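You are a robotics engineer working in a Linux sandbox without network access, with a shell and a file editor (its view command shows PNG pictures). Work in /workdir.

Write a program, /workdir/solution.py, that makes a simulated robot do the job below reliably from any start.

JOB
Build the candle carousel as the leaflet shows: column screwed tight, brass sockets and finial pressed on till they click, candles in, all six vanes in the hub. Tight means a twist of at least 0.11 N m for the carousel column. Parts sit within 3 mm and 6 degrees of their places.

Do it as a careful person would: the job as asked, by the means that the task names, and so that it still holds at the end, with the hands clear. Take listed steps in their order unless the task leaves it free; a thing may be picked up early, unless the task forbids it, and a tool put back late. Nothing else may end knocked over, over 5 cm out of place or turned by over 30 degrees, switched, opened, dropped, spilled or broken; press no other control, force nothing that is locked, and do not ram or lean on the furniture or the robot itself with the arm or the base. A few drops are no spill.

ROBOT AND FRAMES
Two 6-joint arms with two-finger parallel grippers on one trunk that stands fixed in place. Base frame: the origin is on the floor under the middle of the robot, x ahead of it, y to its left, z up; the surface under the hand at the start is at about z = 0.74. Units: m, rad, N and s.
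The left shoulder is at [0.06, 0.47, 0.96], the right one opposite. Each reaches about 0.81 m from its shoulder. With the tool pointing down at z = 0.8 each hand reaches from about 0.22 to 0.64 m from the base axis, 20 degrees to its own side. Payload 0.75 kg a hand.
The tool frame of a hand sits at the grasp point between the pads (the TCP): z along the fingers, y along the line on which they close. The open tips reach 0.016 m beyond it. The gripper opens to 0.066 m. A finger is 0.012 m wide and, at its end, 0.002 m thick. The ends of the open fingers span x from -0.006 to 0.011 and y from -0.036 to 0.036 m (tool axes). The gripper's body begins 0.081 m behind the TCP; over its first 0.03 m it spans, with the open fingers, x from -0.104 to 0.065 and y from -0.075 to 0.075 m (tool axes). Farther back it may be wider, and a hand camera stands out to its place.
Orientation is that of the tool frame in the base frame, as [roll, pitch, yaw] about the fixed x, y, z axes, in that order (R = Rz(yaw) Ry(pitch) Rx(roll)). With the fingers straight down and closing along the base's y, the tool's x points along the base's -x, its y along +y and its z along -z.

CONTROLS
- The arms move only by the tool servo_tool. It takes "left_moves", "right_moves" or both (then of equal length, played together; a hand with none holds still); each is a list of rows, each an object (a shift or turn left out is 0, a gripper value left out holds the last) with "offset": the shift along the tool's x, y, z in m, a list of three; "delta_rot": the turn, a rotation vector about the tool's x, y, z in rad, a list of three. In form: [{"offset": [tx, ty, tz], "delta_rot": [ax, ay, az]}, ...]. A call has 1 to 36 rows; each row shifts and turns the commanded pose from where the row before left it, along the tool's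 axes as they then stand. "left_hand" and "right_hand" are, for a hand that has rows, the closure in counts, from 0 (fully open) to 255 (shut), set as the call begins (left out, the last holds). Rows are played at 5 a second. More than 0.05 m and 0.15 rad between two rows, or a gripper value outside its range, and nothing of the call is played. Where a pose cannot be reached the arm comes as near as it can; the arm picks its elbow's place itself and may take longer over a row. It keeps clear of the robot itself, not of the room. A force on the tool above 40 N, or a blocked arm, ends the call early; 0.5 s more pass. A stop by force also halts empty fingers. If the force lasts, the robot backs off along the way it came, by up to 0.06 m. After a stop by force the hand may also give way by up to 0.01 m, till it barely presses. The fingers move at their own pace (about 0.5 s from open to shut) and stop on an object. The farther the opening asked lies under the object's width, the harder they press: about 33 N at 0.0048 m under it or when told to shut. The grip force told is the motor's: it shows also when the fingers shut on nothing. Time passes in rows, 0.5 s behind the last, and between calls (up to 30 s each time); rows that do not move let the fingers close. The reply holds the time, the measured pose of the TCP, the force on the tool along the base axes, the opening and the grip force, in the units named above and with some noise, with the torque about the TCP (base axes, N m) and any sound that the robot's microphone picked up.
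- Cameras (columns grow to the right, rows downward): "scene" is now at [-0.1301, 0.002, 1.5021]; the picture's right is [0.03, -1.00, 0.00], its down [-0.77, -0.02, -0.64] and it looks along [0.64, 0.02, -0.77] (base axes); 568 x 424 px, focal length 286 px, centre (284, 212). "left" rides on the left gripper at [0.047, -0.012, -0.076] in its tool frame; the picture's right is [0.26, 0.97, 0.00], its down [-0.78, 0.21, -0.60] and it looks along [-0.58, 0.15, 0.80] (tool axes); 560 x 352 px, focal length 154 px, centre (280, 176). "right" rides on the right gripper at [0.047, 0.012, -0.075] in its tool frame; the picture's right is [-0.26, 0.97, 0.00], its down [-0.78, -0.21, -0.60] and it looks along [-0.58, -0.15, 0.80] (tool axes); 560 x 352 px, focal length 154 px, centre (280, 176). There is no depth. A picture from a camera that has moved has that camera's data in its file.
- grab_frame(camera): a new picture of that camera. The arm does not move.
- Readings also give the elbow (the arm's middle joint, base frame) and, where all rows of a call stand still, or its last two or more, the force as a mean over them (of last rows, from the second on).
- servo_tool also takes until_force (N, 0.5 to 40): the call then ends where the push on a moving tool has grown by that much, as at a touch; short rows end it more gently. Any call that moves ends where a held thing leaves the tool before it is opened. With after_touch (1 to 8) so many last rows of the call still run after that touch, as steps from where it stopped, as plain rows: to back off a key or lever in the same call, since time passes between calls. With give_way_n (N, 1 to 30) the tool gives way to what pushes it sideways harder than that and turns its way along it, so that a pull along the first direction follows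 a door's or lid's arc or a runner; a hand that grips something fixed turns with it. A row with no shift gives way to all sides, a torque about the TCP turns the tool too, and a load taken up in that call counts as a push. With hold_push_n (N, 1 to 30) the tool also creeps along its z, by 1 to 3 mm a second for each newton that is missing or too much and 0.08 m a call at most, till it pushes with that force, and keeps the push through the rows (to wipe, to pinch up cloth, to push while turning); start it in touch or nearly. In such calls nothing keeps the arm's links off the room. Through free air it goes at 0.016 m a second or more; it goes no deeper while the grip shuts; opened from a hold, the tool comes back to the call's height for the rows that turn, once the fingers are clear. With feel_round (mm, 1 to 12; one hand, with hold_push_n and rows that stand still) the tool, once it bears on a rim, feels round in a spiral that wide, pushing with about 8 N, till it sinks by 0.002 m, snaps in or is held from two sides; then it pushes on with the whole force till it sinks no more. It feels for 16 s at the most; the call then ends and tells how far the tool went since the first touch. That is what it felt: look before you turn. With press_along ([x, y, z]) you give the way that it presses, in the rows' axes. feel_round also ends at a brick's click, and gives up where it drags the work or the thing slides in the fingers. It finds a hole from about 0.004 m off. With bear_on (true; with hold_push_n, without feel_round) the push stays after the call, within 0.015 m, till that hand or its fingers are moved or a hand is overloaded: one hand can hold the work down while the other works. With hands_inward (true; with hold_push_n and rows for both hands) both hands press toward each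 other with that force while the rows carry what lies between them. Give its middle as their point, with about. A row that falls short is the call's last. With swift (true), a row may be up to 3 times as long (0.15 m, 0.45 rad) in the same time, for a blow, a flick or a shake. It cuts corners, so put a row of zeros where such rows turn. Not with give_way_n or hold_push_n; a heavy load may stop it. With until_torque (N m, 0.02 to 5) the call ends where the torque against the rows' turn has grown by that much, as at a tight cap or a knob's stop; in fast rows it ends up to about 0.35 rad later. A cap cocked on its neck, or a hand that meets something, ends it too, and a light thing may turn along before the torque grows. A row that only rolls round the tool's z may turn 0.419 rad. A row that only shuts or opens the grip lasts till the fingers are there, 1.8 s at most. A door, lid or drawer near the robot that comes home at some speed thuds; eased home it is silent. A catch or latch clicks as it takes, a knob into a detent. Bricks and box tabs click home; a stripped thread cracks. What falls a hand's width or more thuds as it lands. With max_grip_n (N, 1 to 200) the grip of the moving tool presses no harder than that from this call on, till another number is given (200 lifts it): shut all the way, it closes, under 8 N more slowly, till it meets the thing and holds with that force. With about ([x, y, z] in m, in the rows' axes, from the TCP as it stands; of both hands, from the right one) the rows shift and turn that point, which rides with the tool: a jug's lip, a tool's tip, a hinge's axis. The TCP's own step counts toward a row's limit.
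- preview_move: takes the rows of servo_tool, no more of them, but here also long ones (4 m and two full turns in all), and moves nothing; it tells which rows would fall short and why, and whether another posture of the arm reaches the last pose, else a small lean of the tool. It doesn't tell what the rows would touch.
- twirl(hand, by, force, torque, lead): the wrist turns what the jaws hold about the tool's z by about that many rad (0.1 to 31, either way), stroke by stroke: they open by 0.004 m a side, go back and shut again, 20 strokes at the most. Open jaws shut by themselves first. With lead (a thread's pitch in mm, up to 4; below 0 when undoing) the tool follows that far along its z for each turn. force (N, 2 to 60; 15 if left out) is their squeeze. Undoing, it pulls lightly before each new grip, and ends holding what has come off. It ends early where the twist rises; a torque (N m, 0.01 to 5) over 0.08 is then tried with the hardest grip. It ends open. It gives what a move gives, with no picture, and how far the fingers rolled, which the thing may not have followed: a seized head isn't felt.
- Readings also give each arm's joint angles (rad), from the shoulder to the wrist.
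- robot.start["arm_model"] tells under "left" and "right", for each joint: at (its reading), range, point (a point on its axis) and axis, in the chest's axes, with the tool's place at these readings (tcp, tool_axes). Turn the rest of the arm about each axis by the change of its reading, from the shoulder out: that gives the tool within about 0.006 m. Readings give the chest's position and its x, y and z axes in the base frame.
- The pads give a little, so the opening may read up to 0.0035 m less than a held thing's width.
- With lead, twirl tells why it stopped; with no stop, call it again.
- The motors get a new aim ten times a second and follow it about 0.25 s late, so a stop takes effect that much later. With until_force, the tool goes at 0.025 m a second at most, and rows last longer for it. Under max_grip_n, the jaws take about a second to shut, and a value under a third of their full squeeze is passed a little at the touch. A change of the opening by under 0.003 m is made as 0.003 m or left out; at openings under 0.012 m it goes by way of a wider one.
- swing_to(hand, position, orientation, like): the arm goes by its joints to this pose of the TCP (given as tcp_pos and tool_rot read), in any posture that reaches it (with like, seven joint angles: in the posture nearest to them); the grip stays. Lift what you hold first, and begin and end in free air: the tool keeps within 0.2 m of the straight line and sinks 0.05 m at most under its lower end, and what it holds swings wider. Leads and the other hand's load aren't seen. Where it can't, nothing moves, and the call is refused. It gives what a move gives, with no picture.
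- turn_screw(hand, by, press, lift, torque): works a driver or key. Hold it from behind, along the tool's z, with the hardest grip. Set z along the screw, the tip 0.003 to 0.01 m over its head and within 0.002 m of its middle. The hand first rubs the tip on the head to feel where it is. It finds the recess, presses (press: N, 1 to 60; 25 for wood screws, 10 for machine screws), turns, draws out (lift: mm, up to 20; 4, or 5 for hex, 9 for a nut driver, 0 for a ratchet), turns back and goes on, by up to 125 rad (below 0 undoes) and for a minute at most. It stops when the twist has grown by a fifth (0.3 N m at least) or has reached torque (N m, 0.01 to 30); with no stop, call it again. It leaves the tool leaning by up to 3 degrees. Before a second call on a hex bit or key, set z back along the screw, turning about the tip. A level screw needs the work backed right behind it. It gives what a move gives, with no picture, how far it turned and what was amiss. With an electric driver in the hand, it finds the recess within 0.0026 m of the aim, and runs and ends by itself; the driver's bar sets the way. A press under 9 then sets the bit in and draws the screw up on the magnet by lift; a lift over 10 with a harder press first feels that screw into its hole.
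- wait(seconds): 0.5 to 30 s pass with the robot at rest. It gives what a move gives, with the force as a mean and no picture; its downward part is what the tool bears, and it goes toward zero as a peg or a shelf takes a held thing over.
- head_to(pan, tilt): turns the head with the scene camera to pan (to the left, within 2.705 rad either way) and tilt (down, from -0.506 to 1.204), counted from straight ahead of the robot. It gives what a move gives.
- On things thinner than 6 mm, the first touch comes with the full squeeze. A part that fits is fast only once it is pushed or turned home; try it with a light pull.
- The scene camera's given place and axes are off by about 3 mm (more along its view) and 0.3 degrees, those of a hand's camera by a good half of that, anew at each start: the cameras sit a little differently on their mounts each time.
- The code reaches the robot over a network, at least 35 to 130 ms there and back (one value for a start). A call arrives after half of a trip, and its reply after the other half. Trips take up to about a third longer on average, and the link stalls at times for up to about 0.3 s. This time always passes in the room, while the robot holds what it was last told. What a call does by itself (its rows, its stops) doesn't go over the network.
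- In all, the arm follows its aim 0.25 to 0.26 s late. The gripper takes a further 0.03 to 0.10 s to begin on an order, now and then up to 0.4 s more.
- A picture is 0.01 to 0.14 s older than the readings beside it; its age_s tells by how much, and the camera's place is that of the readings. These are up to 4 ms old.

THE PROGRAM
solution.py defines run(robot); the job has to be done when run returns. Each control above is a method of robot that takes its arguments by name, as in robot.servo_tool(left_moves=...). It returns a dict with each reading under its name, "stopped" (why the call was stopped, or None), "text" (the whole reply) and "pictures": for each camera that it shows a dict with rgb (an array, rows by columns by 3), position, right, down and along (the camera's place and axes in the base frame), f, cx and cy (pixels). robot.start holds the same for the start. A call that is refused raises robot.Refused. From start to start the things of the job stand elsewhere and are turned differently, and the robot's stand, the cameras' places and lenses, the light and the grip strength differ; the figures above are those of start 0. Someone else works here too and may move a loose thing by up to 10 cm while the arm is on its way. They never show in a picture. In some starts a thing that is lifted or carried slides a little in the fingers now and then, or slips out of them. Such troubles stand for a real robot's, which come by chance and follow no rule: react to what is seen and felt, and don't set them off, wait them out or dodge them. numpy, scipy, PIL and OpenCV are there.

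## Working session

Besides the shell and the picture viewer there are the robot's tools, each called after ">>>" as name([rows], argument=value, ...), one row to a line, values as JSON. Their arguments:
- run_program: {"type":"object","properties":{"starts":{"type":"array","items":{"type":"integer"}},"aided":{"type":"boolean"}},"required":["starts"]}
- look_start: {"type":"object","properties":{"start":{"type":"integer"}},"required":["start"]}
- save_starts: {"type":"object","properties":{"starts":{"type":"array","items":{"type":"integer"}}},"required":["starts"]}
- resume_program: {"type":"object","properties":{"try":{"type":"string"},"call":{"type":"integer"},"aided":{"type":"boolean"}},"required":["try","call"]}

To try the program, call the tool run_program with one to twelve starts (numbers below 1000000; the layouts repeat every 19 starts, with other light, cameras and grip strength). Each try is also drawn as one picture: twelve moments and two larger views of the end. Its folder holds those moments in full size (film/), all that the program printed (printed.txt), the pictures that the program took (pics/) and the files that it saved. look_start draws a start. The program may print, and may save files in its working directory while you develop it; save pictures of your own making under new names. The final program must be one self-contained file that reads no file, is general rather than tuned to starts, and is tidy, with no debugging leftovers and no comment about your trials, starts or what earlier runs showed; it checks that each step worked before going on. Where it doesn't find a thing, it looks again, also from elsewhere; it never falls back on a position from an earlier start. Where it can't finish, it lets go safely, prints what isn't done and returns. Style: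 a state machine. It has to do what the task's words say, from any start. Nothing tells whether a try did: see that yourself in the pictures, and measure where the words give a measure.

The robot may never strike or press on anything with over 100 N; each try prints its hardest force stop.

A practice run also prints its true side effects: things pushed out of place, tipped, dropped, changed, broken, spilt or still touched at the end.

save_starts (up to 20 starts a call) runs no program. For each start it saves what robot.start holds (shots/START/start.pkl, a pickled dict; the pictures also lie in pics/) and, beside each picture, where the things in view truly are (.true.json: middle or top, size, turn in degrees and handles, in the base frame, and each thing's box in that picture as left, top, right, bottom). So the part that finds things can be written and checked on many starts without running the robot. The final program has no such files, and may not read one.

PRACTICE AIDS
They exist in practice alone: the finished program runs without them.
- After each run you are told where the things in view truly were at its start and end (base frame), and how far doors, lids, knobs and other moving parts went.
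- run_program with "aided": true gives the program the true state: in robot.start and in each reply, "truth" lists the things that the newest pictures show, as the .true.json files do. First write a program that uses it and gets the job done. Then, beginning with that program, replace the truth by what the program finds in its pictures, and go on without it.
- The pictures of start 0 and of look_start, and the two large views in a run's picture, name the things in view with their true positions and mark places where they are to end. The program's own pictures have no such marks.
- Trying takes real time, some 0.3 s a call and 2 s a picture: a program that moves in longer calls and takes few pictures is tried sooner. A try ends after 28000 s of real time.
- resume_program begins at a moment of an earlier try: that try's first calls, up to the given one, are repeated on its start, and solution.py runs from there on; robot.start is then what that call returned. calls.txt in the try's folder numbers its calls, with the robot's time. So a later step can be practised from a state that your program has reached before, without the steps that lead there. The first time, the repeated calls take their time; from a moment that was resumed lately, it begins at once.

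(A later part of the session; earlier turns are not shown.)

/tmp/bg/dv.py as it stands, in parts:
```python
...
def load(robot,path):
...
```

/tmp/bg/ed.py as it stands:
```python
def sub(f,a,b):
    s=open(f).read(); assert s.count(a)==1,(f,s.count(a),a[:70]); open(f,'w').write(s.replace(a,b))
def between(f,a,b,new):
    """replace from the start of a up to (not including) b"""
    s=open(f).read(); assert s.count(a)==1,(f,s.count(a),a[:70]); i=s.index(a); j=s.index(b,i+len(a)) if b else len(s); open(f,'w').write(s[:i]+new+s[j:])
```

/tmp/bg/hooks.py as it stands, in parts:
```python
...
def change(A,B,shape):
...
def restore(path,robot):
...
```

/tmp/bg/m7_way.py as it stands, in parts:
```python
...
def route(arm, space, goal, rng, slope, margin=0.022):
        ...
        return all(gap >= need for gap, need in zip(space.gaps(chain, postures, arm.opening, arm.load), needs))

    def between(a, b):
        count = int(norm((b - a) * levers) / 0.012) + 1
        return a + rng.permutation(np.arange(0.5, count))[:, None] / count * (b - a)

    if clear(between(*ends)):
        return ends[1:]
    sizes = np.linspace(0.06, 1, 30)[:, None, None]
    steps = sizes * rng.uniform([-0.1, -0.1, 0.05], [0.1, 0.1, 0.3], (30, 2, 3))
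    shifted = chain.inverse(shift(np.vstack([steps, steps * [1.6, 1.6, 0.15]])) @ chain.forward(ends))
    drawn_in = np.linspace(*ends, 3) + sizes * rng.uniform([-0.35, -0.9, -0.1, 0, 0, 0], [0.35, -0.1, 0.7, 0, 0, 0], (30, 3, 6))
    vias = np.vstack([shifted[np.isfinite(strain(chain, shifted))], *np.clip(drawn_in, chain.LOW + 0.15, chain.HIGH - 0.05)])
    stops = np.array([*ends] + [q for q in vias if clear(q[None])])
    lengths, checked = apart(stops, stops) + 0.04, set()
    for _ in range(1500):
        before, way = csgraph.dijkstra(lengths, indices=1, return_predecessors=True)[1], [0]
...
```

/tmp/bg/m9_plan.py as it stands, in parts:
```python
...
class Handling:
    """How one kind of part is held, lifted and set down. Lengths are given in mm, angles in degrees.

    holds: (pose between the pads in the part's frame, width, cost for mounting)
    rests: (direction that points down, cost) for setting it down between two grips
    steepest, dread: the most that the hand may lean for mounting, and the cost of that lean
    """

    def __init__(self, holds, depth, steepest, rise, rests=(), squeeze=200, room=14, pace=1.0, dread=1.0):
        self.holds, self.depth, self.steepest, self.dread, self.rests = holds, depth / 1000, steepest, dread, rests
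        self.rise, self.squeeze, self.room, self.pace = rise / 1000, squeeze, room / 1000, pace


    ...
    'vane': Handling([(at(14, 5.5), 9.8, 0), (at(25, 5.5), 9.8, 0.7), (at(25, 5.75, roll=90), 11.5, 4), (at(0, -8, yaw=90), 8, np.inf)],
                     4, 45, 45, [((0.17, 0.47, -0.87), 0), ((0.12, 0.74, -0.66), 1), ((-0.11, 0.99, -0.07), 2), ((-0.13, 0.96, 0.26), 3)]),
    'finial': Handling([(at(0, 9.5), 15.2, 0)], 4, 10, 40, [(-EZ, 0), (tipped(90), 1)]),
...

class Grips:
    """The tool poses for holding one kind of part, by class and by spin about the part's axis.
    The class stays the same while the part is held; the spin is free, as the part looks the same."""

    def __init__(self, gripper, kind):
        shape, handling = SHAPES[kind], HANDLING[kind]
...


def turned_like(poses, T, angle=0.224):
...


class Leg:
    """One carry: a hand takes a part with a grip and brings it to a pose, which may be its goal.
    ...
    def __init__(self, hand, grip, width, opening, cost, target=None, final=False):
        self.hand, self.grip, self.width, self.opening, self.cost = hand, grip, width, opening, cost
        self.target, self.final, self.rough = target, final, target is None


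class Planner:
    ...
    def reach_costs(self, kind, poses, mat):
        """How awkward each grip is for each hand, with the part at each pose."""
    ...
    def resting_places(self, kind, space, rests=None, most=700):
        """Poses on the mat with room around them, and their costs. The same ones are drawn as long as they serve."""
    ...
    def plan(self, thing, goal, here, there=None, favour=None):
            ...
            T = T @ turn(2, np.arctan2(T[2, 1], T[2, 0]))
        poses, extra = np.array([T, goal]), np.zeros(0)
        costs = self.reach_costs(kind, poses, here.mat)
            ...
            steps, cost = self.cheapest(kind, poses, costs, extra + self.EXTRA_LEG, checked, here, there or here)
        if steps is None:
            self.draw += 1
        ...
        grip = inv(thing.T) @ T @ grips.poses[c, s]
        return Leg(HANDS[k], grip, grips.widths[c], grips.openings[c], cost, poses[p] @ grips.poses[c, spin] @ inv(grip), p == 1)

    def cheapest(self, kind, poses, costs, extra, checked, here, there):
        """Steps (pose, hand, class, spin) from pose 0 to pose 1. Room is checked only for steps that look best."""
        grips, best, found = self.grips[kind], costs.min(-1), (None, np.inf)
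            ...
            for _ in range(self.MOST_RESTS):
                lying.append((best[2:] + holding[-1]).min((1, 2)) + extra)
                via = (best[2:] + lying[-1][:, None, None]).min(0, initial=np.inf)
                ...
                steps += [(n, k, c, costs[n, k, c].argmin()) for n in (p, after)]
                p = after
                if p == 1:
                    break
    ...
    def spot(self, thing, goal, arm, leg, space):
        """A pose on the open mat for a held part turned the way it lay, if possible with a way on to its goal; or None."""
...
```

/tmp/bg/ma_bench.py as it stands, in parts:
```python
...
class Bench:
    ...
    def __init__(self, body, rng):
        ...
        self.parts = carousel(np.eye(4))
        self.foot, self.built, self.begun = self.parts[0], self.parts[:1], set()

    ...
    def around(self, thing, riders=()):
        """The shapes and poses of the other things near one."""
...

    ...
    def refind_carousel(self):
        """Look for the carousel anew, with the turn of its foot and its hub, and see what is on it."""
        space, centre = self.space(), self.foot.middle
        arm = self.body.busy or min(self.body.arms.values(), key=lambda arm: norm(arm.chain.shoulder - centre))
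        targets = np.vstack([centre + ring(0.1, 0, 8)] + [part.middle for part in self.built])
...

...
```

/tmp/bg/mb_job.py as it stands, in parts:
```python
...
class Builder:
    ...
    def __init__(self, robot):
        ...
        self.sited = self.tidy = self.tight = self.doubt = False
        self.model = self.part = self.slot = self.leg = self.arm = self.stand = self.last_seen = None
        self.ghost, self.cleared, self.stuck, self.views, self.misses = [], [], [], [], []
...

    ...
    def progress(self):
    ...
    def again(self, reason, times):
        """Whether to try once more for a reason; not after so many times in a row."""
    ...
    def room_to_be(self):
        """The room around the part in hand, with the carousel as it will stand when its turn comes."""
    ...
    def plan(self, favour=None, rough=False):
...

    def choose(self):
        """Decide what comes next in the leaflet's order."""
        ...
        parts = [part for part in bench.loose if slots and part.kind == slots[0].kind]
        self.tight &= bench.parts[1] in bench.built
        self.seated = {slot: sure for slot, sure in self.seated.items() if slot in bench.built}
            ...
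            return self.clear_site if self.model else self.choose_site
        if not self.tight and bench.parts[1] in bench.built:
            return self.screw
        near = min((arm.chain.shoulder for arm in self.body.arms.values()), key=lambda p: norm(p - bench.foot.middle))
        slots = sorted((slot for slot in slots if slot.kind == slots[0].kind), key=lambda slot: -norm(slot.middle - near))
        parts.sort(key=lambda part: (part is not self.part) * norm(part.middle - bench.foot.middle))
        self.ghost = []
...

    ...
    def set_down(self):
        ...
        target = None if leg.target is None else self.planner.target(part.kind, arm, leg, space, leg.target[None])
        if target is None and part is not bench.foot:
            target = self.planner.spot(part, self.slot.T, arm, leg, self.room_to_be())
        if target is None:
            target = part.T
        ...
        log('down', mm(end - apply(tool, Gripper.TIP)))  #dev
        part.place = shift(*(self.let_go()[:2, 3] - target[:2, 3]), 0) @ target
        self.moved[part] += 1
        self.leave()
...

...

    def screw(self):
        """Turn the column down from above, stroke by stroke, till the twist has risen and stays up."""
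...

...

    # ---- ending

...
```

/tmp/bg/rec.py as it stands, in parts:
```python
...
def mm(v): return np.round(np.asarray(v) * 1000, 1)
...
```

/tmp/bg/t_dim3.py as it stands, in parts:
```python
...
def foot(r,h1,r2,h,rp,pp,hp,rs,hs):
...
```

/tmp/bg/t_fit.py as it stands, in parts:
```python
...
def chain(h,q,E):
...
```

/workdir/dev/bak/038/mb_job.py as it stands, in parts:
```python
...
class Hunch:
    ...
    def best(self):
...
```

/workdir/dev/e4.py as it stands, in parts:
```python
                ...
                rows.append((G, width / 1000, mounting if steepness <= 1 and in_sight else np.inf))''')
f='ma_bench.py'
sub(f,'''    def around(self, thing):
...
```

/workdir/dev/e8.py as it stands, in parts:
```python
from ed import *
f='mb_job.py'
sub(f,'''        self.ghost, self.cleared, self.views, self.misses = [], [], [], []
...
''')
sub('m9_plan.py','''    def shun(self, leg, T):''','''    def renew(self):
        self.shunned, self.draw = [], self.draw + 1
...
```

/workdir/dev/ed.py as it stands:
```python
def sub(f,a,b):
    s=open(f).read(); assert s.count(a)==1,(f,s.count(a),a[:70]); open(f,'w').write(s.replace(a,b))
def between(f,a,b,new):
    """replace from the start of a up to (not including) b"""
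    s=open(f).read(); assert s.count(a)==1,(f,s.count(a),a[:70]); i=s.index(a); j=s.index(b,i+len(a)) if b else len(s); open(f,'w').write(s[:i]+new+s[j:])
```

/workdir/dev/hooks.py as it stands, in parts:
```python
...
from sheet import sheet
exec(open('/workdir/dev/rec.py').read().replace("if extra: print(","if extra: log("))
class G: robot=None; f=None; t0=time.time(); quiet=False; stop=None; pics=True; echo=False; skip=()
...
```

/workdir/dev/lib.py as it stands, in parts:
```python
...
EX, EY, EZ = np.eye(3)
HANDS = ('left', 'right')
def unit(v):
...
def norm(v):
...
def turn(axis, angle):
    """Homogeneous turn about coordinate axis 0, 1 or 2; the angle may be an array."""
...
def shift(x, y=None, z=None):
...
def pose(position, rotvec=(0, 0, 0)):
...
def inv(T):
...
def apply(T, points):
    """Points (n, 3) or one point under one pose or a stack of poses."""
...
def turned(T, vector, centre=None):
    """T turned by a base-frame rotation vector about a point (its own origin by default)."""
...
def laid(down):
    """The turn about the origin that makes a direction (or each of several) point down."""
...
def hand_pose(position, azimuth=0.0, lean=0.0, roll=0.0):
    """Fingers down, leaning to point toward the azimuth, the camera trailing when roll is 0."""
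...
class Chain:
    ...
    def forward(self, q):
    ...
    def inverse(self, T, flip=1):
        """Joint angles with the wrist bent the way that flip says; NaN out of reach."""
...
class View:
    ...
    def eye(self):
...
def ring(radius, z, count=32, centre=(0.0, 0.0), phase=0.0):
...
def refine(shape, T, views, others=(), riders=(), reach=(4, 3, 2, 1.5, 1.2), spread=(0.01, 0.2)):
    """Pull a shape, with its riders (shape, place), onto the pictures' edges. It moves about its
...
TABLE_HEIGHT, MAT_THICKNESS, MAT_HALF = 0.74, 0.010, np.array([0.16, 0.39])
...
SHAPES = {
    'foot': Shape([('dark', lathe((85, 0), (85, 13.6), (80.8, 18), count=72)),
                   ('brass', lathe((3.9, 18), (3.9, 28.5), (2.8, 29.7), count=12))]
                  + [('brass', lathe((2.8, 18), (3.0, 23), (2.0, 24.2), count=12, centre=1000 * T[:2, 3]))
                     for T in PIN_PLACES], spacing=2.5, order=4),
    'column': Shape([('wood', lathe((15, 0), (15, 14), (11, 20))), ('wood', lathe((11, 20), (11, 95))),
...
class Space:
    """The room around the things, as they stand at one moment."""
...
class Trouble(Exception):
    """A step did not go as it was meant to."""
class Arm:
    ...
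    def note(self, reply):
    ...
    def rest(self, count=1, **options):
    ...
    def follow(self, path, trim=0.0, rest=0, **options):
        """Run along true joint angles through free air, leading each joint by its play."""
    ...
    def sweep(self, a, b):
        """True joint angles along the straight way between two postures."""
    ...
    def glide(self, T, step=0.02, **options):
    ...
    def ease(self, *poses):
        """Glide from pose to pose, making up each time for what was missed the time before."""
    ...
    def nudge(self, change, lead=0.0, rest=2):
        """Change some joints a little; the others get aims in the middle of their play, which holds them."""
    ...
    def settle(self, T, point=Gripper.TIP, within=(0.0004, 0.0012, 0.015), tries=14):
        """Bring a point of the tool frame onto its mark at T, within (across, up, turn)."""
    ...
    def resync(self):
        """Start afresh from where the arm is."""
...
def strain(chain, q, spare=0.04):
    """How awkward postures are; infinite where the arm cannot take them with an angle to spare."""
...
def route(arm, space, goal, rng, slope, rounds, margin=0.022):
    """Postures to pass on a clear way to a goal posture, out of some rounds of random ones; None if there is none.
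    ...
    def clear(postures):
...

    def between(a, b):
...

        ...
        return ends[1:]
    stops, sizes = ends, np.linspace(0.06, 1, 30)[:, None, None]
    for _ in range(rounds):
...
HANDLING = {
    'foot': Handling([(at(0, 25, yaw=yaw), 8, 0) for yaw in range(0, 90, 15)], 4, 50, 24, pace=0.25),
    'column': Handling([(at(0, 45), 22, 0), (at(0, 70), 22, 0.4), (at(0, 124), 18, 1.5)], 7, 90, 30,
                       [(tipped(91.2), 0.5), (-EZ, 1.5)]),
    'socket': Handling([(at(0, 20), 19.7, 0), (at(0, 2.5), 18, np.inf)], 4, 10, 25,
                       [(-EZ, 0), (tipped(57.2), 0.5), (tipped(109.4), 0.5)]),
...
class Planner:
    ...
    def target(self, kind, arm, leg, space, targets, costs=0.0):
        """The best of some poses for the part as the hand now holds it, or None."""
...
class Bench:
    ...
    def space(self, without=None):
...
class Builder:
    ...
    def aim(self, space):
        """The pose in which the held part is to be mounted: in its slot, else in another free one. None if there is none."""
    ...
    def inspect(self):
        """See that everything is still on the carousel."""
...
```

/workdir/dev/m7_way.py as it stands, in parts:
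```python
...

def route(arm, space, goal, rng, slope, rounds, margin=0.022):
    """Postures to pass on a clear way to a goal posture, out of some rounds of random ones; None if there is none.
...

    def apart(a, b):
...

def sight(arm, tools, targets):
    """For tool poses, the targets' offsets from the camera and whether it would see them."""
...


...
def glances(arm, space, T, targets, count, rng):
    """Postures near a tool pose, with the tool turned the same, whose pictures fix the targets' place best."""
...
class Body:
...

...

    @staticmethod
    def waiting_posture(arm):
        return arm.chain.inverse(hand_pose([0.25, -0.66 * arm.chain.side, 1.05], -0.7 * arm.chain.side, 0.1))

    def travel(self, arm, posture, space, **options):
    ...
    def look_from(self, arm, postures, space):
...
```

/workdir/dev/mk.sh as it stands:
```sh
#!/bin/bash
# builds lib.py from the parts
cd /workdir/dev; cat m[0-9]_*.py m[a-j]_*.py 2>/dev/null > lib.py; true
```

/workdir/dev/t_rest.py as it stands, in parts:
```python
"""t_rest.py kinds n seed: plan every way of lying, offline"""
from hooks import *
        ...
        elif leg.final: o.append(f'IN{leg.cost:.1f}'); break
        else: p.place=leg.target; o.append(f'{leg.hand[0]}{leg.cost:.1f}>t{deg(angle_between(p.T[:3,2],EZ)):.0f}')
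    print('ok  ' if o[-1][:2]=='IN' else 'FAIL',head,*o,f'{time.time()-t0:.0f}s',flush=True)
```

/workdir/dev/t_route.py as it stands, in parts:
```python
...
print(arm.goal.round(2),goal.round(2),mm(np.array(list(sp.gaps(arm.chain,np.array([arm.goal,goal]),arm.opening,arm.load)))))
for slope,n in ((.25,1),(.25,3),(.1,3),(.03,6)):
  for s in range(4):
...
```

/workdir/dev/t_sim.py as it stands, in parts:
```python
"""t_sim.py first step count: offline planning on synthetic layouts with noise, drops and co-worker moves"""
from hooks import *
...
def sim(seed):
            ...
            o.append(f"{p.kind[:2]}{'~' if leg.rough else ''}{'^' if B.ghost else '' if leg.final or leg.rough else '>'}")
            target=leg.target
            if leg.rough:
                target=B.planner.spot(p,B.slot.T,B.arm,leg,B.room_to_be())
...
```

```bash
cd /workdir/dev; cat > /tmp/t_r4.py <<'E'
import sys; sys.path.insert(0,'/workdir/dev')
exec(open('/workdir/dev/t_route.py').read().split('for slope')[0])
import inspect
src=inspect.getsource(route)
src=src[:src.index("    stops, sizes")]+'''
    trees = [[q[None]] for q in ends]
    for step in range(rounds):
        own, other = trees[step % 2], trees[1 - step % 2]
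        way = own[rng.integers(len(own))]
        size = rng.uniform(0.06, 1)
        if rng.random() < 0.6:
            q = chain.inverse(shift(size * rng.uniform([-0.15, -0.15, 0], [0.15, 0.15, 0.25]) * [1, 1, rng.choice([0.15, 1, 1])]) @ chain.forward(way[-1]))
            if not np.isfinite(strain(chain, q)): continue
        else:
            q = np.clip(way[-1] + size * rng.uniform([-0.35, -0.9, -0.1, 0, 0, 0], [0.35, -0.1, 0.7, 0, 0, 0]), chain.LOW + 0.15, chain.HIGH - 0.05)
        if clear(q[None]) and clear(between(way[-1], q)):
            own.append(np.vstack([way, q]))
            for back in sorted(other, key=lambda w: norm((w[-1] - q) * levers))[:2]:
                if clear(between(q, back[-1])):
                    return step,np.vstack([own[-1], back[::-1]])[::1 - 2 * (step % 2)]
    return None,None
'''
exec(src,lib.__dict__)
for slope in (.25,.1):
  for s in range(6):
    t=time.time(); n,r=lib.route(arm,sp,goal,np.random.default_rng(s),slope,2000); print(slope,n,round(time.time()-t,1),None if r is None else [tuple(int(x) for x in mm(p)) for p in apply(M,arm.chain.forward(r)[:,:3,3])])
E
python3 /tmp/t_r4.py
```

```text
z [ 0.7   0.12 -0.7 ] y [-0.17  0.98 -0.  ] [-111.9  -14.2   60.6] foot [ -32.7 -166.7   15.1]
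[0.2  0.72 1.6  0.33 1.56 0.34] [ 1.28  0.79  1.42 -1.04  0.83  1.81] [30.  16.6]
0.25 28 0.5 [(-78, -383, 53), (-130, -404, 221), (-234, -468, 298), (-206, -452, 306), (-120, -6, 267), (-123, 45, 182), (-184, 59, 125), (-143, 13, 101), (-111, -14, 60)]
0.25 103 1.2 [(-78, -383, 53), (-81, -384, 57), (-94, -455, 187), (-98, -405, 202), (-60, -394, 235), (-25, -341, 301), (-232, 92, 312), (-213, 124, 303), (-242, 60, 197), (-120, -20, 59), (-111, -14, 60)]
0.25 42 0.6 [(-78, -383, 53), (-93, -387, 54), (-70, -461, 107), (-152, -466, 125), (-111, -421, 165), (-245, -432, 277), (-168, -165, 667), (-152, -96, 635), (-162, 81, 200), (-141, 13, 81), (-114, 10, 61), (-111, -14, 60)]
0.25 24 0.4 [(-78, -383, 53), (-72, -426, 234), (-53, -486, 308), (-42, -485, 317), (-79, -15, 305), (-135, 10, 113), (-127, 1, 69), (-111, -14, 60)]
0.25 133 1.4 [(-78, -383, 53), (-23, -433, 102), (-28, -482, 142), (29, -527, 163), (80, -445, 163), (19, -369, 359), (-279, 129, 328), (-162, 119, 186), (-164, 116, 184), (-135, 88, 63), (-111, -14, 60)]
0.25 56 0.6 [(-78, -383, 53), (-53, -382, 88), (-17, -378, 162), (-63, -356, 224), (-122, -377, 251), (-129, -385, 291), (-217, -351, 317), (-331, -342, 329), (-223, -29, 231), (-141, 8, 84), (-130, -27, 47), (-111, -14, 60)]
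0.1 61 0.7 [(-78, -383, 53), (-96, -377, 77), (-102, -384, 104), (-114, -367, 172), (-129, -163, 396), (-130, -145, 381), (-147, -189, 356), (-181, -20, 323), (-147, -28, 261), (-114, 34, 68), (-106, 16, 67), (-111, -14, 60)]
0.1 25 0.4 [(-78, -383, 53), (-5, -456, 55), (-6, -502, 73), (-145, -412, 264), (-200, -16, 553), (-237, 86, 146), (-176, 23, 141), (-111, -14, 60)]
0.1 45 0.6 [(-78, -383, 53), (-93, -387, 54), (-121, -399, 55), (-100, -466, 56), (-124, -448, 64), (-198, -377, 131), (-272, -197, 233), (-263, -172, 218), (-264, -117, 193), (-291, -85, 171), (-119, 8, 84), (-141, 13, 81), (-114, 10, 61), (-111, -14, 60)]
0.1 29 0.5 [(-78, -383, 53), (-149, -436, 83), (-142, -371, 155), (-76, -367, 186), (-78, -376, 226), (-99, -241, 261), (-195, -38, 415), (-229, 14, 275), (-127, 1, 69), (-111, -14, 60)]
0.1 58 0.7 [(-78, -383, 53), (-82, -434, 142), (-84, -449, 175), (-16, -463, 229), (-16, -481, 271), (-197, -44, 342), (-193, 51, 229), (-144, 58, 120), (-111, -14, 60)]
0.1 42 0.6 [(-78, -383, 53), (-120, -438, 61), (-197, -518, 169), (-206, -518, 183), (-236, -538, 227), (-255, -530, 242), (-131, -85, 289), (-165, -23, 117), (-111, -14, 60)]
```

```bash
cd /workdir/dev; cp bak/050/m7_way.py m7_way.py; cat > /tmp/e1.py <<'E'
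import sys; sys.path.insert(0,'/workdir/dev')
from ed import *
f='m7_way.py'
sub(f,"def route(arm",'''def stray(chain, q, rng):
    """A random posture near another: with the tool shifted aside and up, or with the arm drawn in. None if it will not do."""
    size = rng.uniform(0.06, 1)
    if rng.random() < 0.4:
        q = np.clip(q + size * rng.uniform([-0.35, -0.9, -0.1, 0, 0, 0], [0.35, -0.1, 0.7, 0, 0, 0]), chain.LOW + 0.15, chain.HIGH - 0.05)
    else:
        step = size * rng.uniform([-0.15, -0.15, 0], [0.15, 0.15, rng.choice([0.04, 0.25, 0.25])])
        q = chain.inverse(shift(step) @ chain.forward(q))
    x, _, z = chain.forward(q)[:3, 3]
    return q if np.isfinite(strain(chain, q)) and x > 0.16 and z < TABLE_HEIGHT + 0.42 else None


def route(arm''')
between(f,"    sizes = np.linspace(0.06, 1, 30)","def sight",
"""    trees, vias, meetings = [[[q]] for q in ends], set(), 0
    for own, other in (trees, trees[::-1]) * 800:
        branch = own[int(len(own) * rng.random() ** 2)]
        q = stray(chain, branch[-1], rng) if meetings < 8 else None
        if q is not None and clear(q[None]) and clear(between(branch[-1], q)):
            own.append(branch + [q])
            back = min(other, key=lambda branch: norm((branch[-1] - q) * levers))
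            if clear(between(q, back[-1])):
                meetings += 1
                vias.update(map(tuple, own[-1][1:] + back[1:]))
    stops = np.array([*ends, *vias])
    lengths, checked = apart(stops, stops) + 0.04, set()
    while (before := csgraph.dijkstra(lengths, indices=1, return_predecessors=True)[1])[0] >= 0:
        way = [0]
        while way[-1] != 1:
            way.append(before[way[-1]])
        for a, b in zip(way, way[1:]):
            if (a, b) not in checked and not clear(between(stops[a], stops[b])):
                lengths[a, b] = lengths[b, a] = np.inf
                break
            checked.add((a, b))
        else:
            return stops[way[1:]]
    return None


""")
E
python3 /tmp/e1.py; ./mk.sh; cat > t_route.py <<'E'
from t_sim import *
import glob
src=open('bak/050/m7_way.py').read(); old={**lib.__dict__}; exec(src[src.index('def route'):src.index('def sight')],old)
levers = np.array([0.55, 0.55, 0.35, 0.12, 0.2, 0.11]); res=[]
def both(arm,sp,goal,s):
    o=[]
    for fn in (old['route'],route):
        t=time.time(); r=fn(arm,sp,goal,np.random.default_rng(s),.25)
        o+=[np.nan if r is None else norm(np.diff([arm.goal,*r],axis=0)*levers).sum(),0 if r is None else len(r),time.time()-t]
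        if r is not None and len(r)==1: return
    res.append(o)
B,_=restore(glob.glob('/workdir/runs/050_start78/s/1386*.pkl')[0],R); arm=B.arm
for s in range(3): both(arm,B.bench.space(),arm.chain.inverse(shift(0,0,.04)@B.leg.target@inv(arm.load[1])),s)
print(np.round(res,2)); res.clear()
rng=np.random.default_rng(0); files=glob.glob('/workdir/runs/0[45][09]_start*/s/*_mount.pkl')
for f in rng.permutation(files)[:120]:
    B,_=restore(f,R); arm=B.arm; sp=B.bench.space(); g=B.aim(sp)
    if g is not None: both(arm,sp,arm.chain.inverse(shift(0,0,HANDLING[B.slot.kind].rise)@g@inv(arm.load[1])),0)
res=np.array(res); print(len(res),np.isnan(res).sum(0)); ok=~np.isnan(res).any(1); print(res[ok].mean(0).round(2),res[ok].max(0).round(2)); print(res[~ok].round(2))
E
timeout 570 python3 t_route.py
```

```text
[[ nan 0.   6.81 1.44 4.   3.06]
 [ nan 0.   6.7  1.15 5.   3.33]
 [ nan 0.   7.   1.43 4.   1.88]]
120 [0 0 0 0 0 0]
[0.56 2.4  1.03 0.65 2.61 0.86] [0.96 4.   2.93 1.16 5.   2.15]
[]
```

```bash
cd /workdir/dev; sed -i 's/if meetings < 8 else None/if meetings < 16 else None/' m7_way.py; cat > /tmp/e2.py <<'E'
import sys; sys.path.insert(0,'/workdir/dev')
from ed import *
f='m9_plan.py'
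sub(f,"""    rests: (direction that points down, cost) for setting it down between two grips
""","""    rests: (direction that points down, cost) for setting it down between two grips
    tilt: how far it may be rolled off a rest when let go, and still tip back on to it
""")
sub(f,"pace=1.0, dread=1.0):","pace=1.0, dread=1.0, tilt=0):")
sub(f,"self.rise, self.squeeze, self.room, self.pace = rise / 1000, squeeze, room / 1000, pace","self.rise, self.squeeze, self.room, self.pace, self.tilt = rise / 1000, squeeze, room / 1000, pace, np.radians(tilt)")
sub(f,"[((0.17, 0.47, -0.87), 0), ((0.12, 0.74, -0.66), 1), ((-0.11, 0.99, -0.07), 2), ((-0.13, 0.96, 0.26), 3)]),","[((0.16, 0.5, -0.85), 0), ((-0.11, 0.99, -0.07), 2)], tilt=18),")
between(f,"        poses, extra = np.array([T, goal]), np.zeros(0)","        if steps is None:",
"""        poses, settled = np.array([T, goal]), np.arange(2)
        costs = self.reach_costs(kind, poses, here.mat)
        costs[0] -= turned_like(T @ self.grips[kind].poses, favour)
        checked = set()
        steps, cost = (None, np.inf) if there else self.cheapest(kind, poses, settled, costs, np.zeros(0), checked, here, here)
        if cost > self.EXTRA_LEG + 1.5 and HANDLING[kind].rests and np.isfinite(costs[0]).any():
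            places, extra = self.resting_places(kind, there or here, most=450 if HANDLING[kind].tilt else 700)
            settled = np.arange(2 + len(places))
            if HANDLING[kind].tilt:
                places, extra, settled = np.vstack([places, tilted(kind, places)]), np.r_[extra, extra + 1], np.r_[settled, settled[2:]]
            poses = np.vstack([poses, places])
            costs = np.vstack([costs] + [self.reach_costs(kind, places[k:k + 10], here.mat) for k in range(0, len(places), 10)])
            steps, cost = self.cheapest(kind, poses, settled, costs, extra + self.EXTRA_LEG, checked, here, there or here)
""")
sub(f,"""        return Leg(HANDS[k], grip, grips.widths[c], grips.openings[c], cost, poses[p] @ grips.poses[c, spin] @ inv(grip), p == 1)
""","""        leg = Leg(HANDS[k], grip, grips.widths[c], grips.openings[c], cost, poses[p] @ grips.poses[c, spin] @ inv(grip), p == 1)
        leg.tipping = inv(poses[p]) @ poses[settled[p]]
        return leg
""")
sub(f,"self.target, self.final, self.rough = target, final, target is None","self.target, self.final, self.rough, self.tipping = target, final, target is None, np.eye(4)")
sub(f,'''    def cheapest(self, kind, poses, costs, extra, checked, here, there):
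        """Steps (pose, hand, class, spin) from pose 0 to pose 1. Room is checked only for steps that look best."""''',
'''    def cheapest(self, kind, poses, settled, costs, extra, checked, here, there):
        """Steps (pose, hand, class, spin) from pose 0 to pose 1, where a part let go at pose p comes to lie at settled[p].
        Room is checked only for steps that look best."""''')
sub(f,"lying.append((best[2:] + holding[-1])","lying.append((best[settled[2:]] + holding[-1])")
sub(f,"                p = after\n","                p = settled[after]\n")
sub(f,"class Grips:",'''def tilted(kind, poses):
    """Resting poses of a part, rolled about the point on which its near end lies."""
    corners = apply(poses, SHAPES[kind].corners)
    pivots = corners[np.arange(len(poses)), (corners[..., 2] + 0.05 * SHAPES[kind].corners[:, 0]).argmin(1)]
    rolled = pose(pivots, -HANDLING[kind].tilt * poses[:, :3, 0]) @ shift(-pivots) @ poses
    return shift(0, 0, corners[..., 2].min(1) - apply(rolled, SHAPES[kind].corners)[..., 2].min(1)) @ rolled


class Grips:''')
f='mb_job.py'
sub(f,"""        if target is None and part is not bench.foot:
            target = self.planner.spot(part, self.slot.T, arm, leg, self.room_to_be())
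""","""        if target is None and part is not bench.foot:
            target, leg.tipping = self.planner.spot(part, self.slot.T, arm, leg, self.room_to_be()), np.eye(4)
""")
sub(f,"target[:2, 3]), 0) @ target\n","target[:2, 3]), 0) @ target @ leg.tipping\n")
sub('t_sim.py',"            target=leg.target\n","            target=None if leg.rough else leg.target@leg.tipping\n")
sub('t_rest.py',"p.place=leg.target;","p.place=leg.target@leg.tipping;")
E
python3 /tmp/e2.py; ./mk.sh; cat > /tmp/t_v.py <<'E'
import sys; sys.path.insert(0,'/workdir/dev')
from hooks import *
sh=SHAPES['vane']
P=laid(unit(np.array([r[0] for r in HANDLING['vane'].rests]))); P=shift(0,0,-apply(P,sh.corners)[...,2].min(1))@P
Q=tilted('vane',P)
for a,b in zip(P,Q):
    print((-a[2,:3]).round(2),(-b[2,:3]).round(2), mm(apply(b,sh.middle)-apply(a,sh.middle)))
    for T in (a,b):
        z=apply(T,sh.corners)[:,2]; print([(tuple(int(v) for v in mm(sh.corners[k])),round(1000*float(z[k]),1)) for k in np.argsort(z)[:4]])
E
python3 /tmp/t_v.py
```

```text
[ 0.16  0.5  -0.85] [ 0.16  0.74 -0.65] [4.1 1.4 4.7]
[((4, 4, -13), 0.0), ((103, 8, 9), 0.4), ((99, 14, 12), 0.9), ((103, -7, 0), 1.0)]
[((99, 14, 12), 0.0), ((92, 17, 13), 0.1), ((103, 8, 9), 1.5), ((99, 13, 14), 2.7)]
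[-0.11  0.99 -0.07] [-0.11  0.96  0.24] [ 1.5 -0.1  3.3]
[((92, 17, 13), 0.0), ((-4, 4, 0), 0.5), ((-4, 4, -13), 0.5), ((-4, 4, 11), 1.3)]
[((92, 17, 13), 0.0), ((92, 15, 16), 0.7), ((-4, 4, 11), 1.6), ((99, 14, 12), 3.5)]
```

```bash
cd /workdir/dev; cat > /tmp/e2.py <<'E'
import sys; sys.path.insert(0,'/workdir/dev')
from ed import *
f='m9_plan.py'
sub(f,"    tilt: how far it may be rolled off a rest when let go, and still tip back on to it\n","    tilts: for each rest, another direction that may point down as it is let go, since it tips back from there\n")
sub(f,"tilt=0):","tilts=()):")
sub(f,"self.pace, self.tilt = rise / 1000, squeeze, room / 1000, pace, np.radians(tilt)","self.pace, self.tilts = rise / 1000, squeeze, room / 1000, pace, tilts")
sub(f,", tilt=18),",",\n                     tilts=[(0.12, 0.74, -0.66), (-0.13, 0.96, 0.26)]),")
sub(f,"most=450 if HANDLING[kind].tilt else","most=450 if HANDLING[kind].tilts else")
sub(f,"            if HANDLING[kind].tilt:","            if HANDLING[kind].tilts:")
between(f,"def tilted(","class Grips:",'''def tilted(kind, poses):
    """For resting poses of a part, the tilted ones from which it tips back into them."""
    corners, downs = SHAPES[kind].corners, np.array([down for down, _ in HANDLING[kind].rests])
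    rolls = np.array(list(map(arc, HANDLING[kind].tilts, downs)))[(poses[:, 2, :3] @ downs.T).argmin(1)]
    pivots = corners[(poses[:, 2, :3] @ corners.T).argmin(1)]
    rolled = poses @ pose(pivots, rolls) @ shift(-pivots)
    return shift(0, 0, apply(poses, corners)[..., 2].min(1) - apply(rolled, corners)[..., 2].min(1)) @ rolled


''')
E
python3 /tmp/e2.py; ./mk.sh; python3 /tmp/t_v.py
```

```text
[ 0.16  0.5  -0.85] [ 0.12  0.74 -0.66] [2.1 0.8 2.8]
[((4, 4, -13), 0.0), ((103, 8, 9), 0.4), ((99, 14, 12), 0.9), ((103, -7, 0), 1.0)]
[((92, 17, 13), 0.0), ((99, 14, 12), 0.1), ((103, 8, 9), 1.8), ((92, 15, 16), 2.7)]
[-0.11  0.99 -0.07] [-0.13  0.96  0.26] [4.3 0.3 2.9]
[((92, 17, 13), 0.0), ((-4, 4, 0), 0.5), ((-4, 4, -13), 0.5), ((-4, 4, 11), 1.3)]
[((-4, 4, 11), 0.0), ((92, 17, 13), 0.3), ((92, 15, 16), 1.0), ((-4, 4, 0), 3.0)]
```

```bash
cd /workdir/runs; for d in 04[4589]_start* 050_start*; do echo $d $(grep -B1 "== grasp socket" $d/log.txt | grep "plan socket [0-9]" | sed 's/.*(\(.*\))$/\1/' | tr '\n' ' ') '|' $(grep -B1 "== grasp candle" $d/log.txt | grep "plan candle [0-9]" | sed 's/.* \([LR][0-9]*(.*)\)$/\1/' | tr '\n' ' '); done
```

```text
044_start22 0.1 0.2 |
044_start32 0.1 0.2 0.2 0.2 0.2 0.3 0.3 | L0(0.1) L0(0.1) L0(0.1) L0(0.3)
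044_start35 0.2 |
044_start40 0.2 0.3 |
044_start43 0.1 0.2 0.2 0.3 |
044_start48 0.2 0.2 0.2 |
045_start36 0.1 0.1 0.2 |
045_start37 0.1 0.3 0.2 | L0(0.1) L0(0.1) L0(0.3) L0(0.2)
045_start38 0.1 0.2 0.2 0.3 | L0(0.1) L0(0.2) L0(0.1) L0(0.3)
045_start39 0.2 |
045_start42 0.1 0.2 0.3 | L0(0.1) L0(0.2) L0(0.1) L0(0.3)
045_start44 |
045_start45 0.2 0.3 |
048_start50 0.2 0.2 0.3 |
048_start54 0.3 |
048_start55 0.3 0.3 0.3 |
048_start58 0.2 |
048_start61 0.1 0.2 0.3 | L0(0.1) L0(0.1) L0(0.2) L0(0.2)
048_start64 0.3 0.2 |
048_start69 0.3 0.2 0.3 |
049_start57 0.1 0.2 0.2 0.2 0.3 | L0(0.1) L0(0.1) L0(0.2) L0(0.2)
049_start58 0.3 |
049_start60 0.1 0.2 |
049_start65 0.1 0.2 0.2 0.3 | L0(0.1) L0(0.2) L0(0.1) L0(0.2)
049_start66 0.3 |
049_start68 |
049_start71 0.2 |
049_start72 0.1 0.2 0.3 0.3 | L0(0.1) L0(0.1) L0(0.2) L0(0.2)
050_start57 0.1 0.2 0.2 0.3 | L0(0.1) L0(0.1) L0(0.2) L0(0.2)
050_start73 0.3 0.3 0.2 |
050_start74 0.1 0.1 0.2 |
050_start75 0.2 0.2 0.3 | L0(0.1) L0(0.2) L0(0.2) L0(0.3)
050_start78 0.2 |
050_start80 0.2 0.1 0.2 | L0(0.1) L0(0.1) L0(0.3) L0(0.2)
050_start81 0.1 0.2 0.2 |
050_start83 0.3 0.2 0.2 |
```

```bash
cd /workdir/runs; grep -B1 "== grasp \(socket\|candle\)" 049_start68/log.txt | cut -c1-150 | head; for d in 04[4589]_start* 050_start*; do grep -a -B1 "== grasp socket" $d/log.txt | grep -a "plan socket" | grep -v "aside\|ROUGH" | sed 's/.*(\(.*\))$/\1/'; done | sort -n | uniq -c | tr '\n' ' '
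```

```text
70 plan socket aside 2.5 w19.7 R0@[-84 -163]t0(-0.9) R0@[119 -264]t0(0.0) R0@[119 -264]t0(0.0) R0(0.2)
70 == grasp socket 345s
--
95 plan socket aside 2.4 w19.7 R4@[-29 -250]t4(-0.9) R0@[-105  5]t0(0.0) R0@[-105  5]t0(0.0) R0(0.2)
95 == grasp socket 378s
--
319 plan socket -0.8 w19.7 R2@[118 -266]t2(-0.9) R0(0.1)
319 == grasp socket 1015s
--
363 plan socket -0.8 w19.7 R0@[-147 -290]t0(-0.9) R0(0.2)
     51 0.1     123 0.2      63 0.3 
```

```bash
cd /workdir/runs; for d in 03[89]_start* 04*_start* 050_start*; do [ -f $d/log.txt ] && grep -a -B40 "TROUBLE.*\(left\|leav\)" $d/log.txt | awk -v d=$d '/ == /{s=$3" "$4} /TROUBLE.*(left|leav)/{print d, $1, s, "|", $3,$4,$5,$6,$7,$8}'; done; ls -d 03[89]_start* 04*_start* 050_start* | wc -l
```

```text
038_start29 1280 set_down vane | stopped in row 11 (left hand):
038_start32 513 set_down socket | stopped in row 6 (left hand):
038_start32 1049 mount socket | stopped in row 5 (left hand):
038_start34 622 mount candle | stopped in row 5 (left hand):
044_start22 1865 reseat finial | stopped in row 4 (right hand):
044_start32 440 lift socket | stopped in row 6 (left hand):
044_start32 532 set_down socket | stopped in row 4 (right hand):
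044_start32 1249 mount socket | stopped in row 13 (left hand):
044_start32 2237 lift finial | stopped in row 6 (left hand):
044_start48 410 lift socket | stopped in row 6 (right hand):
044_start48 528 lift socket | stopped in row 6 (right hand):
044_start48 1542 lift finial | stopped in row 6 (right hand):
048_start54 505 set_down socket | stopped in row 8 (right hand):
048_start54 565 lift socket | stopped in row 6 (right hand):
049_start57 4899 lift socket | stopped in row 6 (right hand):
049_start65 382 lift socket | stopped in row 6 (left hand):
049_start65 617 mount socket | stopped in row 4 (left hand):
049_start72 84 set_down foot | stopped in row 13 (left hand):
050_start57 229 set_down finial | stopped in row 8 (left hand):
050_start73 190 mount column | stopped in row 5 (left hand):
050_start73 511 mount socket | stopped in row 14 (right hand):
050_start73 2113 reseat finial | stopped in row 2 (right hand):
050_start75 1452 lift finial | stopped in row 5 (left hand):
050_start81 159 mount column | stopped in row 6 (right hand):
050_start81 1248 lift socket | stopped in row 6 (left hand):
050_start83 624 mount socket | stopped in row 5 (right hand):
57
```

```bash
cd /workdir/dev; cat > /tmp/e3.py <<'E'
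import sys; sys.path.insert(0,'/workdir/dev')
from ed import *
f='mb_job.py'
sub(f,"""        if not self.tight and bench.parts[1] in bench.built:
            return self.screw
        near = min((arm.chain.shoulder for arm in self.body.arms.values()), key=lambda p: norm(p - bench.foot.middle))
        slots = sorted((slot for slot in slots if slot.kind == slots[0].kind), key=lambda slot: -norm(slot.middle - near))
""","""        near = self.body.nearest(bench.foot).chain.shoulder
        slots = sorted((slot for slot in slots if slot.kind == slots[0].kind), key=lambda slot: -norm(slot.middle - near))
        if bench.column in bench.built and (not self.tight or any(map(self.hemmed_in, slots)) and self.again('hemmed in', 2)):
            return self.straddle
""")
sub(f,"    def choose(self):",'''    def hemmed_in(self, slot):
        """Whether the column keeps the hand from a slot, the way the foot is turned."""
        if slot.kind not in ('socket', 'candle'):
            return False
        leg = self.planner.plan(slot, slot.T, Space(self.body.gripper, self.bench.mat, self.bench.fixtures + self.bench.built))
        return leg is None or leg.cost > 2

    def choose(self):''')
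sub(f,"self.tight &= bench.parts[1] in bench.built","self.tight &= bench.column in bench.built")
between(f,"    def screw(self):","    # ---- ending",'''    def on_column(self, height, roll=-2.6):
        """The tool pose on the column's axis at a height, with the wrist at a roll."""
        chain = self.arm.chain
        return chain.forward(np.r_[chain.inverse(self.bench.column.T @ hand_pose(height * EZ))[:5], chain.side * roll])

    def straddle(self):
        """Find the column by sight, and lower the open fingers round its neck."""
        bench, column, space = self.bench, self.bench.column, self.bench.space()
        arm = self.arm = self.body.nearest(column)
        above = self.on_column(0.215)
        views = self.body.look_from(arm, glances(arm, space, above, apply(column.T, ring(0.012, 0.12, 6)), 3, self.rng), space)
        fit = refine(column.shape, shift(0, 0, 0.003) @ column.T, views, bench.around(column), reach=(6, 4, 3, 2, 1.5, 1.2),
                     spread=(0.004, 0.004, 0.004, 0.02, 0.02, 0.1))
        log('column', round(fit.score, 2), change(column.T, fit.T, column.shape))  #dev
        note('column', views, [(column.shape, fit.T)])  #dev
        if fit.score < 0.35:
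            bench.refind_carousel()
            return self.choose
        bench.foot.place = shift(*(fit.T[:2, 3] - column.T[:2, 3]), 0) @ bench.foot.T
        self.body.travel(arm, arm.chain.inverse(above), space, opening=0.046)
        self.neck = 0.11 + fit.T[2, 3] - column.T[2, 3]
        arm.ease(*(self.on_column(self.neck + height) for height in (0.05, 0.025, 0.003)))
        return self.turn_foot if self.tight else self.screw

    def take_column(self, height, squeeze):
        self.arm.settle(self.on_column(height), np.zeros(3), (0.0007, 0.002, 0.02))
        self.arm.rest(6, opening=0, max_grip_n=squeeze)
        if not 0.018 < self.arm.opening < 0.029:
            raise Trouble('the fingers did not close on the column')

    def screw(self):
        """Turn the column down, stroke by stroke, till the twist has risen and stays up."""
        arm, height, twists = self.arm, self.neck, [0.03]
        for stroke in range(9):
            self.take_column(height, 24 if stroke < 6 else 200)
            roll, high = -2.6, 0
            while roll < 2.79 and high < 3:
                roll = min(2.8, roll + (0.25 if high else 0.6 if stroke > 2 else 1.35))
                height = arm.T[2, 3] - self.bench.column.T[2, 3]
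                arm.roll(self.on_column(height, roll), 6)
                twist = (arm.reply[arm.hand + '_wrist_torque'][2] + arm.rest()[arm.hand + '_wrist_torque'][2]) / 2
                rise = twist - min(np.median(twists), 0.05)
                high = 3 if rise > 0.22 else high + 1 if rise > 0.13 else 0
                twists.append(twist)
            log('stroke', stroke, mm(height), mm(arm.opening), mm(arm.T[:2, 3] - self.bench.column.T[:2, 3]), np.round(twists[-9:], 2))  #dev
            arm.nudge(np.zeros(6), rest=1)
            arm.rest(3, opening=0.044)
            self.tight = high == 3
            if self.tight:
                break
            height = max(0.11, height)
            arm.follow(arm.sweep(arm.goal, arm.chain.inverse(self.on_column(height + 0.002))))
            arm.resync()
        arm.glide(shift(0, 0, 0.1) @ arm.T, 0.015)
        self.bench.refind_carousel()
        return self.progress() if self.tight else self.choose

    def turn_foot(self):
        """Turn the carousel on a little by its column, the way that keeps it tight."""
        bench, arm = self.bench, self.arm
        self.take_column(self.neck, 24)
        arm.roll(self.on_column(self.neck, -2.0), 0)
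        arm.rest(3, opening=0.044)
        arm.glide(shift(0, 0, 0.1) @ arm.T, 0.015)
        bench.foot.place = bench.foot.T @ turn(2, -0.5)
        bench.refind_carousel()
        return self.choose

''')
sub(f,"self.stand = self.last_seen = None","self.stand = self.last_seen = self.neck = None")
sub('ma_bench.py',"self.foot, self.built, self.begun = self.parts[0], self.parts[:1], set()","self.foot, self.column, self.built, self.begun = *self.parts[:2], self.parts[:1], set()")
sub('ma_bench.py',"arm = self.body.busy or min(self.body.arms.values(), key=lambda arm: norm(arm.chain.shoulder - centre))","arm = self.body.busy or self.body.nearest(self.foot)")
sub('m7_way.py',"    @staticmethod\n    def waiting_posture","    def nearest(self, thing):\n        return min(self.arms.values(), key=lambda arm: norm(arm.chain.shoulder - thing.middle))\n\n    @staticmethod\n    def waiting_posture")
E
python3 /tmp/e3.py; ./mk.sh; ./lg.sh 050_start57 1415 1466 all | cut -c1-200; ./lg.sh 050_start73 2095 2160 all | cut -c1-200
```

```text
1420 mat 0.53 1043 d[0.7 0.3 0.1]
1420 found [('vane', (1.32))] of 1
1420 == choose vane 3119s
1420 plan vane NONE
1420 plan vane 1.1 w9.8 L4@[21 320]t4(0.2) L3(0.2)
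1420 == approach vane 3120s
1428 refit vane [(1.47)] d[-0.2 0.2 1.2]
1428 plan vane 0.1 w9.8 L4@[21 320]t4(-0.8) L3(0.2)
1428 == grasp vane 3131s
1433 close 0.68 0.67 d[-0.  0.1 -0.1]
1435 shut [0.1 -0.5 -0.3] width 9.2 9.8
1435 == lift vane 3140s
1439 lift [0.2 -0.4 42.4] [-0.6 -0.17 -3.57]
1440 held 0.56 53 d[-1. -0.1 4.6] w 8.9 TRUE d[-6.9 5.  3.9] tilt 3/3 yaw 0/-0
1440 == mount vane 3152s
1446 held 0.42 53 d[-0.1 0.  0.1] w 8.9 TRUE d[-5.7 4.3 5.5] tilt 2/3 yaw 98/97
1446 built hub 0.69 188 d[0.2 -0.4 -0.1] TRUE d[-4.7 5.  1.2] tilt 0/0 yaw -22/-83
1446 audit vane False 0.14 121 d[0.9 1. -0.9] TRUE d[55.8 -19.5  1.3] tilt 2/3 yaw 38/97
1453 peck [0. 0.] [0.5 1.1 -5.3] tool [-1. -0.6 -0.1]
1454 slide 4.0 [0.6 0.1 5.4] [1.39 -0.53 3.03]
1456 sunk -0.6 [-4.92 3.27 -1.02]
1456 == release vane 3186s
1459 == check vane 3193s
1463 built hub 0.66 79 d[0.4 0.3 0.6] TRUE d[-5.1 5.7 0.5] tilt 2/0 yaw -25/-85
1463 check vane 0.69 180 d[-0.1 0.3 1.1] TRUE d[-5.6 5.9 1.6] tilt 2/3 yaw 95/95
1463 == choose vane 3196s
1463 plan vane NONE
1463 TROUBLE no way to take a vane 
1463 == recover vane 3271s
1466 == choose vane 3288s
1466 == inspect vane 3288s
2096 sunk 4.0 [-2.73 -2.91 4.29]
2096 == release finial 4441s
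2099 == check finial 4448s
2103 check finial 0.68 102 d[-0.5 0.4 4.8] 
2103 == reseat finial 4451s
2109 reseat 9.5 0.982328135768044 
2110   [2110 servo_tool t=3319.9] heard: snap
2110 press 5 [0.3 0.2 -2.5] [-0.53 -1.07 6.98] 6.7 1.4 snap
2111 press 10 [-0.1 0.3 -4.9] [1.37 0.74 13.71] 9.5 1.6 snap
2112 press 15 [-0.1 0.2 -4.9] [3.88 2.85 23.18] 9.5 1.3 snap
2113   [2113 servo_tool t=3324.4] stop 2 (right hand): the held thing left the tool; 
2113 TROUBLE stop 2 (right hand): the held thing left the tool; 
2113 == recover finial 4474s
2116 == choose finial 4477s
2116 == inspect finial 4477s
2128 mat 0.51 644 d[0. -0.2 -0. ]
2128 built foot 0.55 914 d[0.1 0.2 0.4] TRUE d[1.3 -0.5 1.2] tilt 0/0 yaw 66/-23
2128 built hub 0.59 221 d[-0.4 0.6 0.7] TRUE d[1.7 -1.1 0.4] tilt 0/0 yaw 32/-28
2128 align vane 0.71 552 -1.0
2128 audit finial True 0.58 352 d[-0. -0.2 2.1] 
2128 audit vane True 0.63 543 d[0.2 -0.3 0.9] TRUE d[2.1 -1.1 0.4] tilt 2/3 yaw -88/-89
2128 audit vane True 0.73 538 d[-0.4 0.1 0.8] TRUE d[1. -1.7 0.4] tilt 2/3 yaw -148/-149
2128 audit vane True 0.68 416 d[-0.3 0.3 0.5] TRUE d[0.7 -0.6 0.4] tilt 2/3 yaw 152/151
2128 audit vane True 0.59 377 d[-0.6 0.3 0.7] TRUE d[1.4 -1.1 0.4] tilt 2/3 yaw 92/91
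2128 audit vane True 0.68 407 d[-0.1 0.5 0.7] TRUE d[1.4 -0.5 0.4] tilt 2/3 yaw 32/31
2128 audit vane True 0.72 495 d[0.3 0. 1.2] TRUE d[1.7 -1.5 0.4] tilt 2/3 yaw -28/-29
2128 audit candle True 0.71 82 d[0. -0.6 0.1] TRUE d[0.7 -1.5 0.6] tilt 0/0
2128 audit candle True 0.75 74 d[0.5 -0.3 0.4] TRUE d[1.3 -1.1 0.6] tilt 0/0
2128 audit candle True 0.68 105 d[0.4 -0.8 0.5] TRUE d[1.7 -1.7 0.6] tilt 0/0
2128 audit candle True 0.72 80 d[0. -0.2 0.3] TRUE d[1.1 -2.1 0.6] tilt 0/0
2128 == choose finial 4500s
2128 == review finial 4500s
2128 == check finial 4501s
2132 check finial 0.56 112 d[-0.3 -0.5 2.8] 
2132 == reseat finial 4511s
2137 reseat 8.4 0.9981849953464272 
2138 press 5 [-0.2 -0.6 -1. ] [-1.16 -1.51 3.03] 8.4 1.4 
2139 press 10 [-0.1 -0.5 -1.9] [1.44 1.27 10.27] 9.0 1.4 
2140 press 15 [0.2 -0.4 -3.9] [2.91 2.52 18.06] 10.4 1.4 
2141 press 20 [-0. -0.5 -5.3] [3.31 2.93 25.94] 11.8 1.3 
2142 press 24 [0.1 -0.4 -5.6] [2.61 2.16 26.83] 12.0 1.2 
2143 press 28 [0. -0.6 -5.7] [0.25 -0.42 26.74] 12.0 1.3 
2144 press 31 [0.2 -0.5 -6.5] [4.92 4.27 36.06] 12.9 1.2 
2147 == check finial 4550s
2151 check finial 0.63 102 d[-0.6 -1.2 2. ] 
2151 == choose finial 4553s
2151 == inspect finial 4553s
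```

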